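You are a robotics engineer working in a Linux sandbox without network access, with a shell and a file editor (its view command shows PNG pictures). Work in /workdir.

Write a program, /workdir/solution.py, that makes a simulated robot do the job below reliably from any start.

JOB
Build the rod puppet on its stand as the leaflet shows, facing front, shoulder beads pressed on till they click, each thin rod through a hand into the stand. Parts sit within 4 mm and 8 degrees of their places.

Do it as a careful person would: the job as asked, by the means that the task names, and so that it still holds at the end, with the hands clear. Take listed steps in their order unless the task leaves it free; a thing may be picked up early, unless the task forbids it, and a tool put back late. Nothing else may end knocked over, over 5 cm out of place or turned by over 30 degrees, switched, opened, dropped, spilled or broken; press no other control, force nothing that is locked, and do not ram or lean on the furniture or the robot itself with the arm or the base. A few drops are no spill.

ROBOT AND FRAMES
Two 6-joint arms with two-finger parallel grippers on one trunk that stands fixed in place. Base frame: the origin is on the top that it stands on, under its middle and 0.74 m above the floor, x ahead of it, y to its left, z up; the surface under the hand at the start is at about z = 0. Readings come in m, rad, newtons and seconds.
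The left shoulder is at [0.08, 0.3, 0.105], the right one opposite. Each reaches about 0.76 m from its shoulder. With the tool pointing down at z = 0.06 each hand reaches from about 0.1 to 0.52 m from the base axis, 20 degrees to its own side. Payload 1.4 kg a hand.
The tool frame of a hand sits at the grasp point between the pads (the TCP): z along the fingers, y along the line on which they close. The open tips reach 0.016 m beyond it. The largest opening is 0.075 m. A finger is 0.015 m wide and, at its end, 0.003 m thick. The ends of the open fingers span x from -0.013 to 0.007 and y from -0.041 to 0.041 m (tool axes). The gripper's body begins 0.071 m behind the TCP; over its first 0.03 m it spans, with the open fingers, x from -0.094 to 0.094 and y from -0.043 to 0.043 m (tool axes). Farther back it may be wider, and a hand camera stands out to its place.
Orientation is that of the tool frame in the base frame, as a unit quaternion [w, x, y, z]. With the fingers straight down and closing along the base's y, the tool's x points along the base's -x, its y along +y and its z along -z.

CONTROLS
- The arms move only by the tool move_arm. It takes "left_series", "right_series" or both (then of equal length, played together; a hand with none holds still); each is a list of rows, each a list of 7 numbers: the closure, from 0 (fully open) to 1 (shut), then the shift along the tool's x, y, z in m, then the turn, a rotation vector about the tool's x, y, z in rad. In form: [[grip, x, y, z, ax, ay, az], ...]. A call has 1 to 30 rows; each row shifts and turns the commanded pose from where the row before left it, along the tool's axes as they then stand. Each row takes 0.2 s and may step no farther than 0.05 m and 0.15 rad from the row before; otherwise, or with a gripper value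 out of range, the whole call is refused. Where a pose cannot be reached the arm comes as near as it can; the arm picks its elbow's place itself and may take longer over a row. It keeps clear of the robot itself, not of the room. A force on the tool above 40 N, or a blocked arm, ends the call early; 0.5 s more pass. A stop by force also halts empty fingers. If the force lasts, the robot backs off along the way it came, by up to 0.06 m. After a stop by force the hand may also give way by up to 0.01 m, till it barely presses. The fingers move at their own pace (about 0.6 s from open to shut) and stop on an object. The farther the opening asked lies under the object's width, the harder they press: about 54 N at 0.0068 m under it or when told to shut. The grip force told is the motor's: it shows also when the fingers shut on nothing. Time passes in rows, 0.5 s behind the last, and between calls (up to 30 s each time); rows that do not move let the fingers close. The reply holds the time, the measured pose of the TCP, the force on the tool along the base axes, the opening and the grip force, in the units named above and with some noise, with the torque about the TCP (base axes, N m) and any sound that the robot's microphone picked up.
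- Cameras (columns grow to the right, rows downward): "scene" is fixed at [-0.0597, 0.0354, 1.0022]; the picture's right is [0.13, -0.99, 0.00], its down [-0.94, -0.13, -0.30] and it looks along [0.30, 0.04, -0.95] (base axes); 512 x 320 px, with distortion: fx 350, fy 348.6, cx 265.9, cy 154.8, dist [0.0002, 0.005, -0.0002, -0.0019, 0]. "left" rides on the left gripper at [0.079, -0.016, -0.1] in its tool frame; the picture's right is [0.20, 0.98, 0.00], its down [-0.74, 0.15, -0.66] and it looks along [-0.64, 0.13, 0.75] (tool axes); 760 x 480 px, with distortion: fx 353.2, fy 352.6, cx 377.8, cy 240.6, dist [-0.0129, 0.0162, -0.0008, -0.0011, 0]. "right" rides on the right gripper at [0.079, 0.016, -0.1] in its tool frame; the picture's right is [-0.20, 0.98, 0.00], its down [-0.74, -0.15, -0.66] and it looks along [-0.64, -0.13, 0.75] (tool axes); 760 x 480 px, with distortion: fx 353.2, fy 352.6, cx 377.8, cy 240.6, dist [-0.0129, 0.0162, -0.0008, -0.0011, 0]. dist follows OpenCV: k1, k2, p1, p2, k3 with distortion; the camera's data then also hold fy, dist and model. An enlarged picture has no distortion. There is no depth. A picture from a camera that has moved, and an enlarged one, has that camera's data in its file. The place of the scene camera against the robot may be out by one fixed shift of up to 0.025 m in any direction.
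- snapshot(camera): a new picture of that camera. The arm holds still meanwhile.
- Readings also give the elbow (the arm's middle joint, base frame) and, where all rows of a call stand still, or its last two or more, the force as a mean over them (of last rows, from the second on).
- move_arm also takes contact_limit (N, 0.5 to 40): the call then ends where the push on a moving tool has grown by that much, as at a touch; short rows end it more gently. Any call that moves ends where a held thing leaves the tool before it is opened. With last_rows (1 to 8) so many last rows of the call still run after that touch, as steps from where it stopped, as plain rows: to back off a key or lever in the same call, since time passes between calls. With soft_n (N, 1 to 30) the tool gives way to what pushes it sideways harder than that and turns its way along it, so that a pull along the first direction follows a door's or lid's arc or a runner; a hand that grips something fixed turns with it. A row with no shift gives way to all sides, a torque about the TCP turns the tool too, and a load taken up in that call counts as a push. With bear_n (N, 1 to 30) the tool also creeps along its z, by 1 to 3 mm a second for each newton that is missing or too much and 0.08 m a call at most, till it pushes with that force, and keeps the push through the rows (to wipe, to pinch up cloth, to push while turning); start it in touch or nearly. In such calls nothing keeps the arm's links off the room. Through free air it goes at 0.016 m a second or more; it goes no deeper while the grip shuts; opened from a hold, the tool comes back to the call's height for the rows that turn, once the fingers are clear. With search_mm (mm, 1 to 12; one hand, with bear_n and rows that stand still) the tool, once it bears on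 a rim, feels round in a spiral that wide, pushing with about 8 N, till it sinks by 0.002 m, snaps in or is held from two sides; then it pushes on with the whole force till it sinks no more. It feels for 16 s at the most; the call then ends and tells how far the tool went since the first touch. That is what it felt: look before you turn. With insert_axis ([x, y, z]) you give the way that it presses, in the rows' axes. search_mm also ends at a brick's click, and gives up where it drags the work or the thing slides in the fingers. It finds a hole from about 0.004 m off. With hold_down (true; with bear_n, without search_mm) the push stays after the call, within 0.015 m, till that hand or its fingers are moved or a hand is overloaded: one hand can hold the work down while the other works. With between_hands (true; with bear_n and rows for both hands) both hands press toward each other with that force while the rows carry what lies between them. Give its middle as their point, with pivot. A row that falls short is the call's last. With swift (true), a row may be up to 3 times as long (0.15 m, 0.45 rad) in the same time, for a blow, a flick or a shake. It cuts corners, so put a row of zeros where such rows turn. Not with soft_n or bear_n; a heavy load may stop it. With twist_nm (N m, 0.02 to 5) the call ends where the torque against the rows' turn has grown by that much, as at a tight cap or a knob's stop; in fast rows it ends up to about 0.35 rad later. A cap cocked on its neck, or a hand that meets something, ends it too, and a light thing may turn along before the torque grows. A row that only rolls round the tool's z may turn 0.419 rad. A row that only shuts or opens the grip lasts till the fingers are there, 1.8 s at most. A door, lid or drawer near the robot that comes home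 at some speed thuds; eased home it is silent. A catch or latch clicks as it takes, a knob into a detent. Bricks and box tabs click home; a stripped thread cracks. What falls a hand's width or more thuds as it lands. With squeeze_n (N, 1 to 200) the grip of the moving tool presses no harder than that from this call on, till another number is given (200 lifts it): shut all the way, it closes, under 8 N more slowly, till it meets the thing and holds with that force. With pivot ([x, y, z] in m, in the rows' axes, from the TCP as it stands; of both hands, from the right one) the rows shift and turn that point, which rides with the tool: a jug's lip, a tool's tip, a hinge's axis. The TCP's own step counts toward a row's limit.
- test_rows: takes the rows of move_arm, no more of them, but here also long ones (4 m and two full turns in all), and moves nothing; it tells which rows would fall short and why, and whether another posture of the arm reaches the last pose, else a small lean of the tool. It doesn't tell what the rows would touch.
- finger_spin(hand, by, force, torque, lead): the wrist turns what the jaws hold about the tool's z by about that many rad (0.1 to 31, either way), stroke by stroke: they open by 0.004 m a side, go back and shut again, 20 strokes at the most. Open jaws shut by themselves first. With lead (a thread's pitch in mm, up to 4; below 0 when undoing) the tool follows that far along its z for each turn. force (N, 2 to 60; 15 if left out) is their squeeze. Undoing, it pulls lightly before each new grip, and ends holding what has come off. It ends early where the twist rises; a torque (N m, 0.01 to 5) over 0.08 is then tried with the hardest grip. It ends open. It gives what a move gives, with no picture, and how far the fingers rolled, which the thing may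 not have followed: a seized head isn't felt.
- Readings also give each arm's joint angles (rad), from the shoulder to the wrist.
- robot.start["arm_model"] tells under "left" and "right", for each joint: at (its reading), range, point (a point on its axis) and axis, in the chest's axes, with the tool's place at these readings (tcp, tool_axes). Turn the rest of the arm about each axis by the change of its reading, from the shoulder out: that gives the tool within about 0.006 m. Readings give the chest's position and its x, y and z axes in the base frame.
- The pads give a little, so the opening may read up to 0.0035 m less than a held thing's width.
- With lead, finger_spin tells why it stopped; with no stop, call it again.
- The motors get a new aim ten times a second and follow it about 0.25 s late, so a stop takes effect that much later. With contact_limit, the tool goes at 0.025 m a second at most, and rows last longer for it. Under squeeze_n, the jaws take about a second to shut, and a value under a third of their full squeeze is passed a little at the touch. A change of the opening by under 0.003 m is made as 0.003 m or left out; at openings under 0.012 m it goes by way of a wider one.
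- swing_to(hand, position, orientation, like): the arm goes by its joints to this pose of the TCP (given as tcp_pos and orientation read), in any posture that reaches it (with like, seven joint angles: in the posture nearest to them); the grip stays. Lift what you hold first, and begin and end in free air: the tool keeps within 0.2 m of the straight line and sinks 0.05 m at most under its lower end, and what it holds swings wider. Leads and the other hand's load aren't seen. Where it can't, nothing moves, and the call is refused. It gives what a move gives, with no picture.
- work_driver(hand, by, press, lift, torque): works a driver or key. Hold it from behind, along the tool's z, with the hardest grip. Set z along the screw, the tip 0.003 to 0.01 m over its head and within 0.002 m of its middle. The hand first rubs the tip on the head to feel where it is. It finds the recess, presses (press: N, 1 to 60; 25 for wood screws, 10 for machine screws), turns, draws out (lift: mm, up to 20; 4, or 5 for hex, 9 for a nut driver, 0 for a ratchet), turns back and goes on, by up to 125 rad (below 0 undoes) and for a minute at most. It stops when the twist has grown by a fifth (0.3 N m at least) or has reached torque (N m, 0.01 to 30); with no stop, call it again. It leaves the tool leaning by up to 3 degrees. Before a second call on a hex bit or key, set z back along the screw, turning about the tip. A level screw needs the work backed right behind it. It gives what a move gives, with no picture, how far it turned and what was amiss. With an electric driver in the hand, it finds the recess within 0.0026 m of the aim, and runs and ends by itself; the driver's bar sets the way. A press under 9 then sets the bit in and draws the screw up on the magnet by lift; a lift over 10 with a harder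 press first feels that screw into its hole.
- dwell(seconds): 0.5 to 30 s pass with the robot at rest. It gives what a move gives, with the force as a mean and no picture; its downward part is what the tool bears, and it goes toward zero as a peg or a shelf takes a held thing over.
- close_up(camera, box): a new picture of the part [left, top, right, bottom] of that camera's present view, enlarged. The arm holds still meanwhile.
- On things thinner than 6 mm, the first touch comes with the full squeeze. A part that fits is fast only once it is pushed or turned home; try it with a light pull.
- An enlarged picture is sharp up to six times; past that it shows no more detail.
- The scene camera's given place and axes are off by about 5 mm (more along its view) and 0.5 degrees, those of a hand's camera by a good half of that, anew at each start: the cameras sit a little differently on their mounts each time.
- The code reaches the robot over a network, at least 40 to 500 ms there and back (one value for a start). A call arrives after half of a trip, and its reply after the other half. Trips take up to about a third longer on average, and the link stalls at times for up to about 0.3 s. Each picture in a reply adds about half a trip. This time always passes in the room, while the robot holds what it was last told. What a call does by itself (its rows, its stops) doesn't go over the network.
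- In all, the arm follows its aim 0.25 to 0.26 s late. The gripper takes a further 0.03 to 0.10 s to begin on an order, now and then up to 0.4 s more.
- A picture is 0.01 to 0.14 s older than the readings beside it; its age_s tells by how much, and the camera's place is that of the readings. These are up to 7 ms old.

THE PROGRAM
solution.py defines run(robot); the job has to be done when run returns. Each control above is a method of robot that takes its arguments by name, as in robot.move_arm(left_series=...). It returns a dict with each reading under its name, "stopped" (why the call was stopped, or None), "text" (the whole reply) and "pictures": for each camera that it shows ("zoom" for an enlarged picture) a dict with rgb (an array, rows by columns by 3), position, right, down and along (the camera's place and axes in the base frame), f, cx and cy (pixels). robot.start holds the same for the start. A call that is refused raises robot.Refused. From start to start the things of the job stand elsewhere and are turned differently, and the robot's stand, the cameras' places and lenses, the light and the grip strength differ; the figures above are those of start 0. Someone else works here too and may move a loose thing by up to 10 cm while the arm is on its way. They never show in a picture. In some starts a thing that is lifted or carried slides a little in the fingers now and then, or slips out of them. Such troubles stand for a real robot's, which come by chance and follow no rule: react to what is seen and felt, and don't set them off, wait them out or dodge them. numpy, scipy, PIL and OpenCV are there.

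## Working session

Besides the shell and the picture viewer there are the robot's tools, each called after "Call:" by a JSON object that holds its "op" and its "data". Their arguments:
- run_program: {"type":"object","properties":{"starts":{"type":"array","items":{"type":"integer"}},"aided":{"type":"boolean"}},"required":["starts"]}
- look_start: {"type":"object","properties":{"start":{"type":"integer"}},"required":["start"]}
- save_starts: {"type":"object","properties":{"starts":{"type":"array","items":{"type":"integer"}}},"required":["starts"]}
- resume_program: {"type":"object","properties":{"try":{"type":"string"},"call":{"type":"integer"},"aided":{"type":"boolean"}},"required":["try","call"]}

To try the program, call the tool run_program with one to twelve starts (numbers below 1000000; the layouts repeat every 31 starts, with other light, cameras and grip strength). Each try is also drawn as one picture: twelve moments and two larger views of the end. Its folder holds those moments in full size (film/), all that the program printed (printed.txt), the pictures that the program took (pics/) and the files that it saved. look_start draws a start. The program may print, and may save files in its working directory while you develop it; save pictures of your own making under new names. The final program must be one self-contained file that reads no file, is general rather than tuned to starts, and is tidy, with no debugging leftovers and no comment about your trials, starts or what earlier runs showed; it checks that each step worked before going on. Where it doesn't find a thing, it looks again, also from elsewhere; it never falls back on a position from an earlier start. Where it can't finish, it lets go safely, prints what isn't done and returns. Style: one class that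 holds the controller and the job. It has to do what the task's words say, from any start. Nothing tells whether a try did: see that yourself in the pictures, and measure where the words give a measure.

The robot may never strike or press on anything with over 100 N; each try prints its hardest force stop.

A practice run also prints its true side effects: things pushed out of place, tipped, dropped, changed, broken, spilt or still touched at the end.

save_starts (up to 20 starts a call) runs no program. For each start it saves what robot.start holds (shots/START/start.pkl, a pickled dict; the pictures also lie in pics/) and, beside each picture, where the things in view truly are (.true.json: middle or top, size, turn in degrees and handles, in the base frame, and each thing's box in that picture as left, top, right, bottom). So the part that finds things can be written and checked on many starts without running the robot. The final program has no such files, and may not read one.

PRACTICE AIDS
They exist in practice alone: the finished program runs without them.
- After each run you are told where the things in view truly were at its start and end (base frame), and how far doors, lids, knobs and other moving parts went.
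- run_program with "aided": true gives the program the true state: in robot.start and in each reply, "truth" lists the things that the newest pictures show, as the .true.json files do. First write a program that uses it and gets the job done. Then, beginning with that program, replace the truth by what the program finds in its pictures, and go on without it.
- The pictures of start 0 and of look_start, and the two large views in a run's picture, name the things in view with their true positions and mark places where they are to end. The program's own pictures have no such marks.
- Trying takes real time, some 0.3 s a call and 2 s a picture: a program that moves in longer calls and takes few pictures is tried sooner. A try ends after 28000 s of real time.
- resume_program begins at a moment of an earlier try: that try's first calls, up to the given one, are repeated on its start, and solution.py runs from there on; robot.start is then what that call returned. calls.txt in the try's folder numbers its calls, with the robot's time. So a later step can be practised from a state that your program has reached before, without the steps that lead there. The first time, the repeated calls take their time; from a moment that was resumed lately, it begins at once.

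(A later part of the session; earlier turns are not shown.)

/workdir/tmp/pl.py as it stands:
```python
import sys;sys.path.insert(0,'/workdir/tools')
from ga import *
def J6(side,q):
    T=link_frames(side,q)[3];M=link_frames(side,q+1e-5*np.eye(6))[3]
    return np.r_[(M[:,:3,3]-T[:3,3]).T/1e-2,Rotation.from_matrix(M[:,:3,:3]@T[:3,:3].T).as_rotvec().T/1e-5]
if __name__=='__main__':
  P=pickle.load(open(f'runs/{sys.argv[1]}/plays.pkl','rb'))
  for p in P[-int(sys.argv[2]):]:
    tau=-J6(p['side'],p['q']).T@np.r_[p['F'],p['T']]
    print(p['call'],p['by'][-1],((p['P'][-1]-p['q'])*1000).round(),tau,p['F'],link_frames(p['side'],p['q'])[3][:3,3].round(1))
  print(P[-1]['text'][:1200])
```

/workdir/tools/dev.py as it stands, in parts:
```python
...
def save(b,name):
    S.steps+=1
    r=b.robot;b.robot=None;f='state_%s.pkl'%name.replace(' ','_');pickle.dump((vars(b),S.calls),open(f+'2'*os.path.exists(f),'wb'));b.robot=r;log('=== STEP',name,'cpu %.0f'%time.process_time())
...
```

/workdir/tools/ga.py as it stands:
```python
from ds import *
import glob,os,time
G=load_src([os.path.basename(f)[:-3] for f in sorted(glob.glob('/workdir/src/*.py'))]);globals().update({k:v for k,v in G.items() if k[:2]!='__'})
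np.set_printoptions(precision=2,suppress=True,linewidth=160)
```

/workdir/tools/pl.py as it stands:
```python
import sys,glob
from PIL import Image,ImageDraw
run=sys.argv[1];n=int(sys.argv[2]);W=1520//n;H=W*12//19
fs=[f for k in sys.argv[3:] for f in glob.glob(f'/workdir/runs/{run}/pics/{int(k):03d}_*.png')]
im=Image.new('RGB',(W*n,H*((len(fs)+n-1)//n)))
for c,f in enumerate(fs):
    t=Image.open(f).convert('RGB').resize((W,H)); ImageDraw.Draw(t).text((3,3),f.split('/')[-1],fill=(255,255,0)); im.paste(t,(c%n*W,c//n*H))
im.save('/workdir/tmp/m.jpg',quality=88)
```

View /workdir/tmp/m1.jpg

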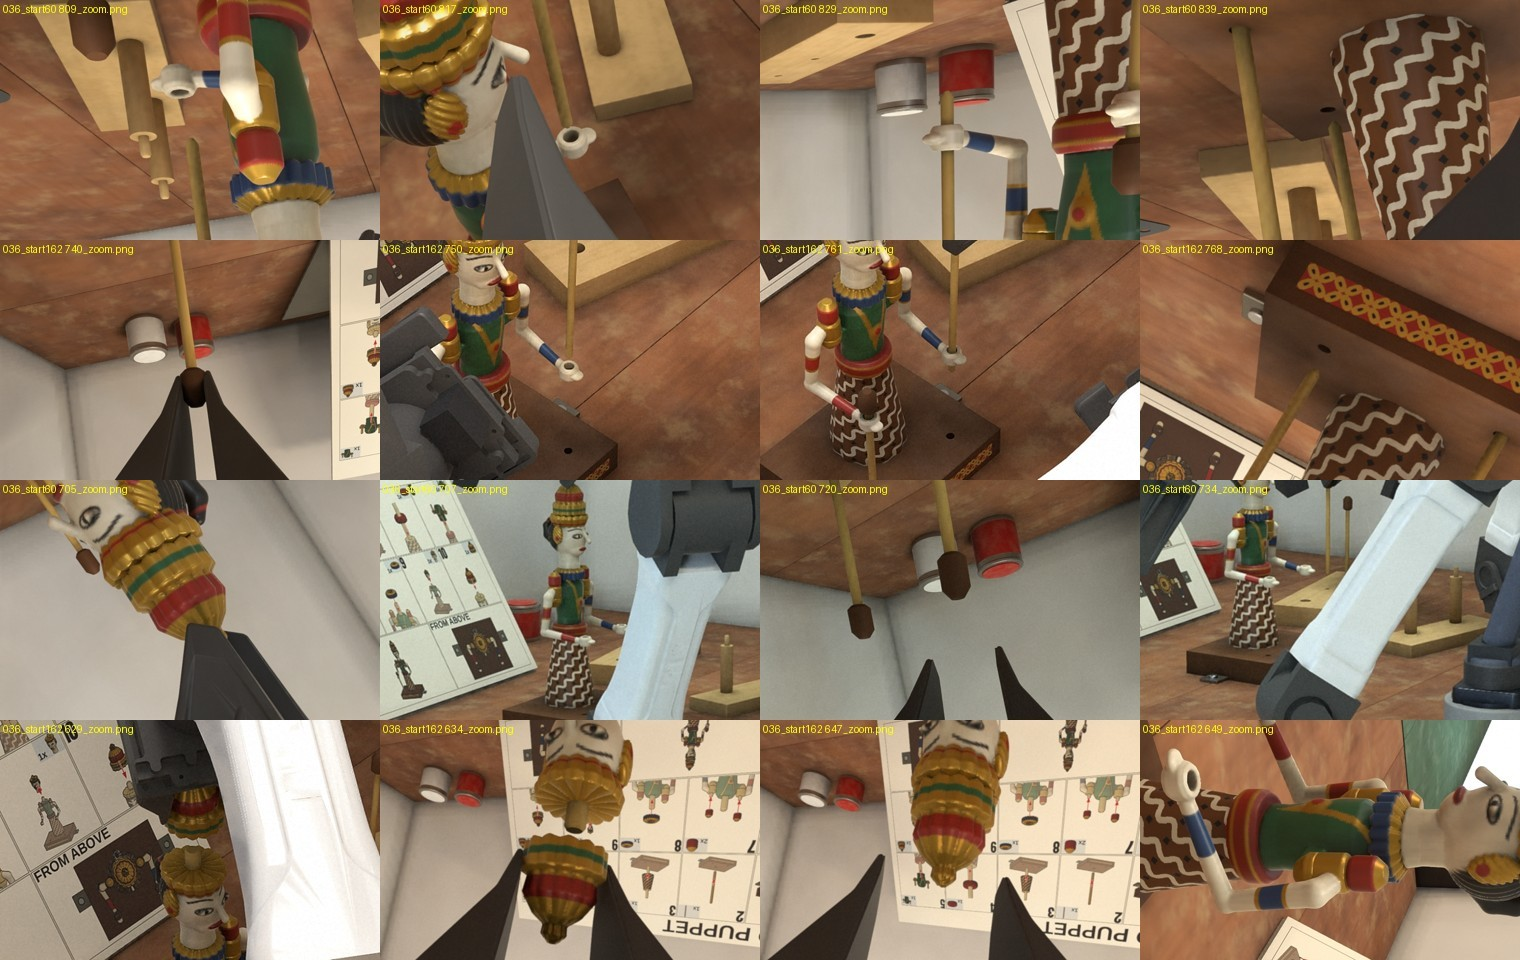

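View /workdir/tmp/m2.jpg

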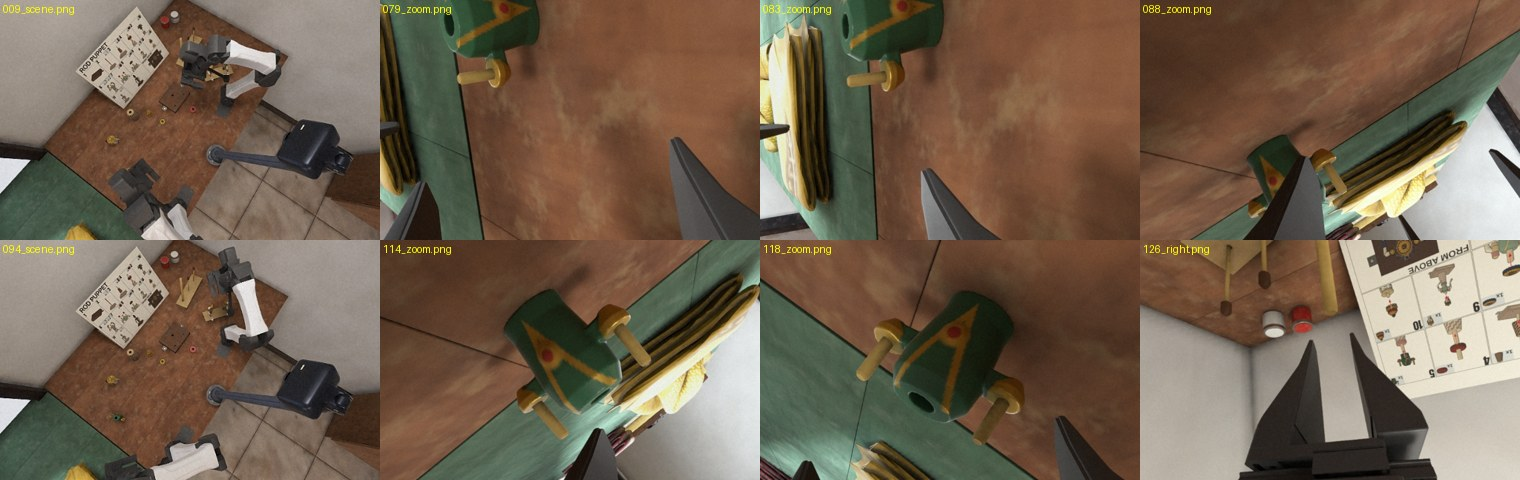

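View /workdir/tmp/m3.jpg

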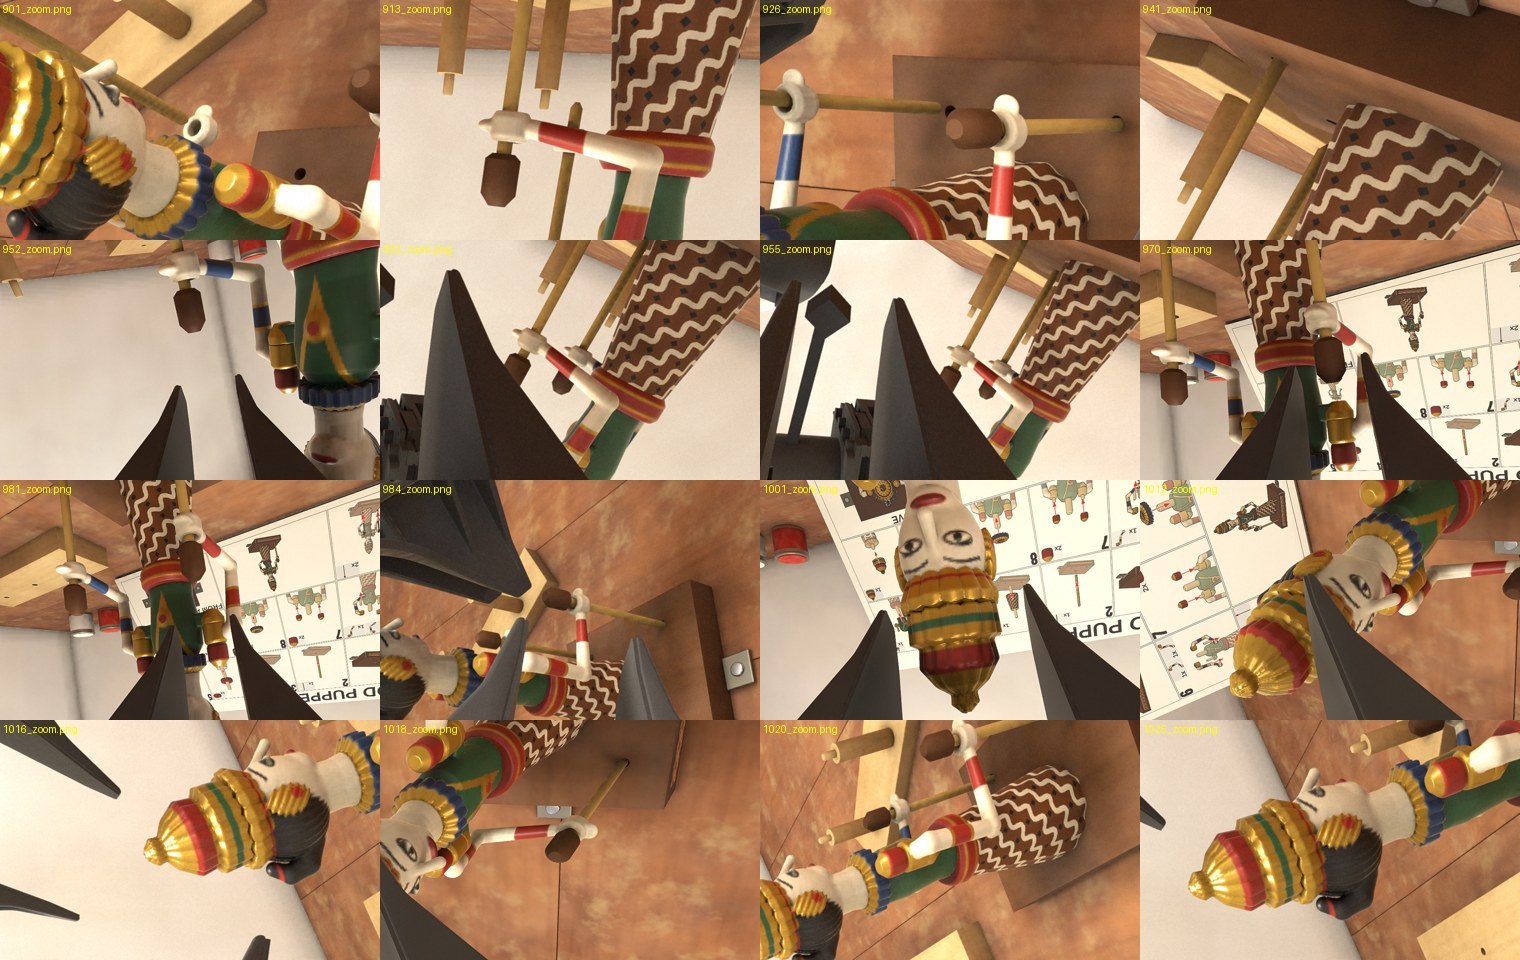

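```bash
cd /workdir && python tools/pl.py 036_start173 4 105 117 133 155 && cp tmp/m.jpg tmp/a1.jpg && python tools/pl.py 036_start157 4 489 500 522 556 && python - <<'E'
from PIL import Image
a,b=Image.open('/workdir/tmp/a1.jpg'),Image.open('/workdir/tmp/m.jpg');im=Image.new('RGB',(a.width,a.height*2));im.paste(a,(0,0));im.paste(b,(0,a.height));im.save('/workdir/tmp/m1.jpg',quality=90)
E
grep -n "print(\|open(\|^import\|^from\|^class\|truth\|pickle\|workdir\|imwrite\|TODO\|debug" solution.py; grep -n -i "trial\|earlier run\|start [0-9]" solution.py; cmp solution.py runs/036_start184/solution.py && echo "same file as tested"
```

```text
2:import contextlib
3:import functools
4:import itertools
5:from types import SimpleNamespace as Record
7:import cv2
8:import numpy as np
9:from scipy import ndimage
10:from scipy.optimize import least_squares
11:from scipy.spatial import ConvexHull
12:from scipy.spatial.transform import Rotation
1363:class Setback(Exception):
1367:class Missing(Setback):
1395:class PuppetBuilder:
2505:            print(f"Not finished: {trouble}. Not fitted:", ", ".join(n for n in STEPS if n not in self.built) or "nothing")
859:    middle, lying, trials = apply(frame, SHAPES[kind].middle), not is_upright(frame), []
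866:        trials.append((search(thing, views, things, rounds=5), thing, prior))
867:    trials = sorted(trials, key=lambda trial: -trial[0])[:2]
868:    for _, thing, prior in trials:
876:    return max((thing for _, thing, _ in trials), key=lambda thing: thing.merit)
1759:            trial = try_pose(kind, frame, views, others, self.stored)
1760:            close = max(scale_at(view, middle_of(trial)) for view in views) > 1.6
1761:            trial.trust = trial.merit * (1 if close else (1 - 0.4 * strayed(frame)) * (0.3 if name in self.lifted else 1))
1762:            best = trial if not best or trial.trust > best.trust else best
2045:        point, others, trials = apply(thing.pose, spot), self.around(thing), []
2056:            trials.append(seen)
2059:        seen = max(trials, key=lambda trial: trial.merit)
2374:                trial = self.try_fitted(name, views, seat @ shift(height * UP),
2376:                trial.merit -= 0.08 * (height > 0)
2377:                best = trial if not best or trial.merit > best.merit else best
same file as tested
```

View /workdir/tmp/m1.jpg

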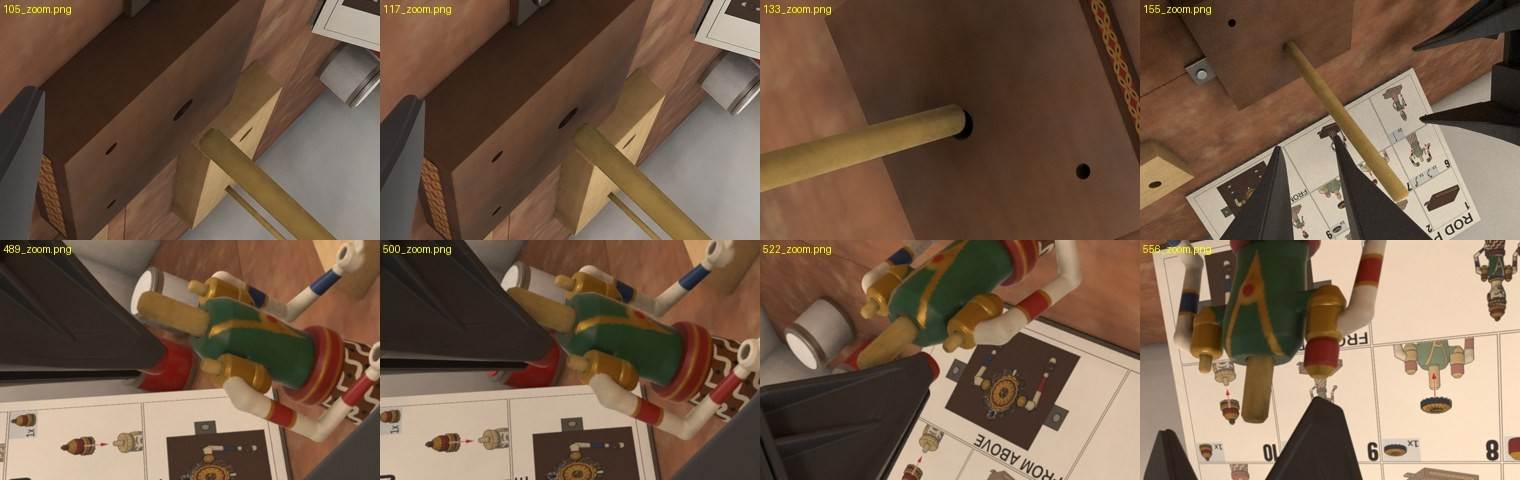

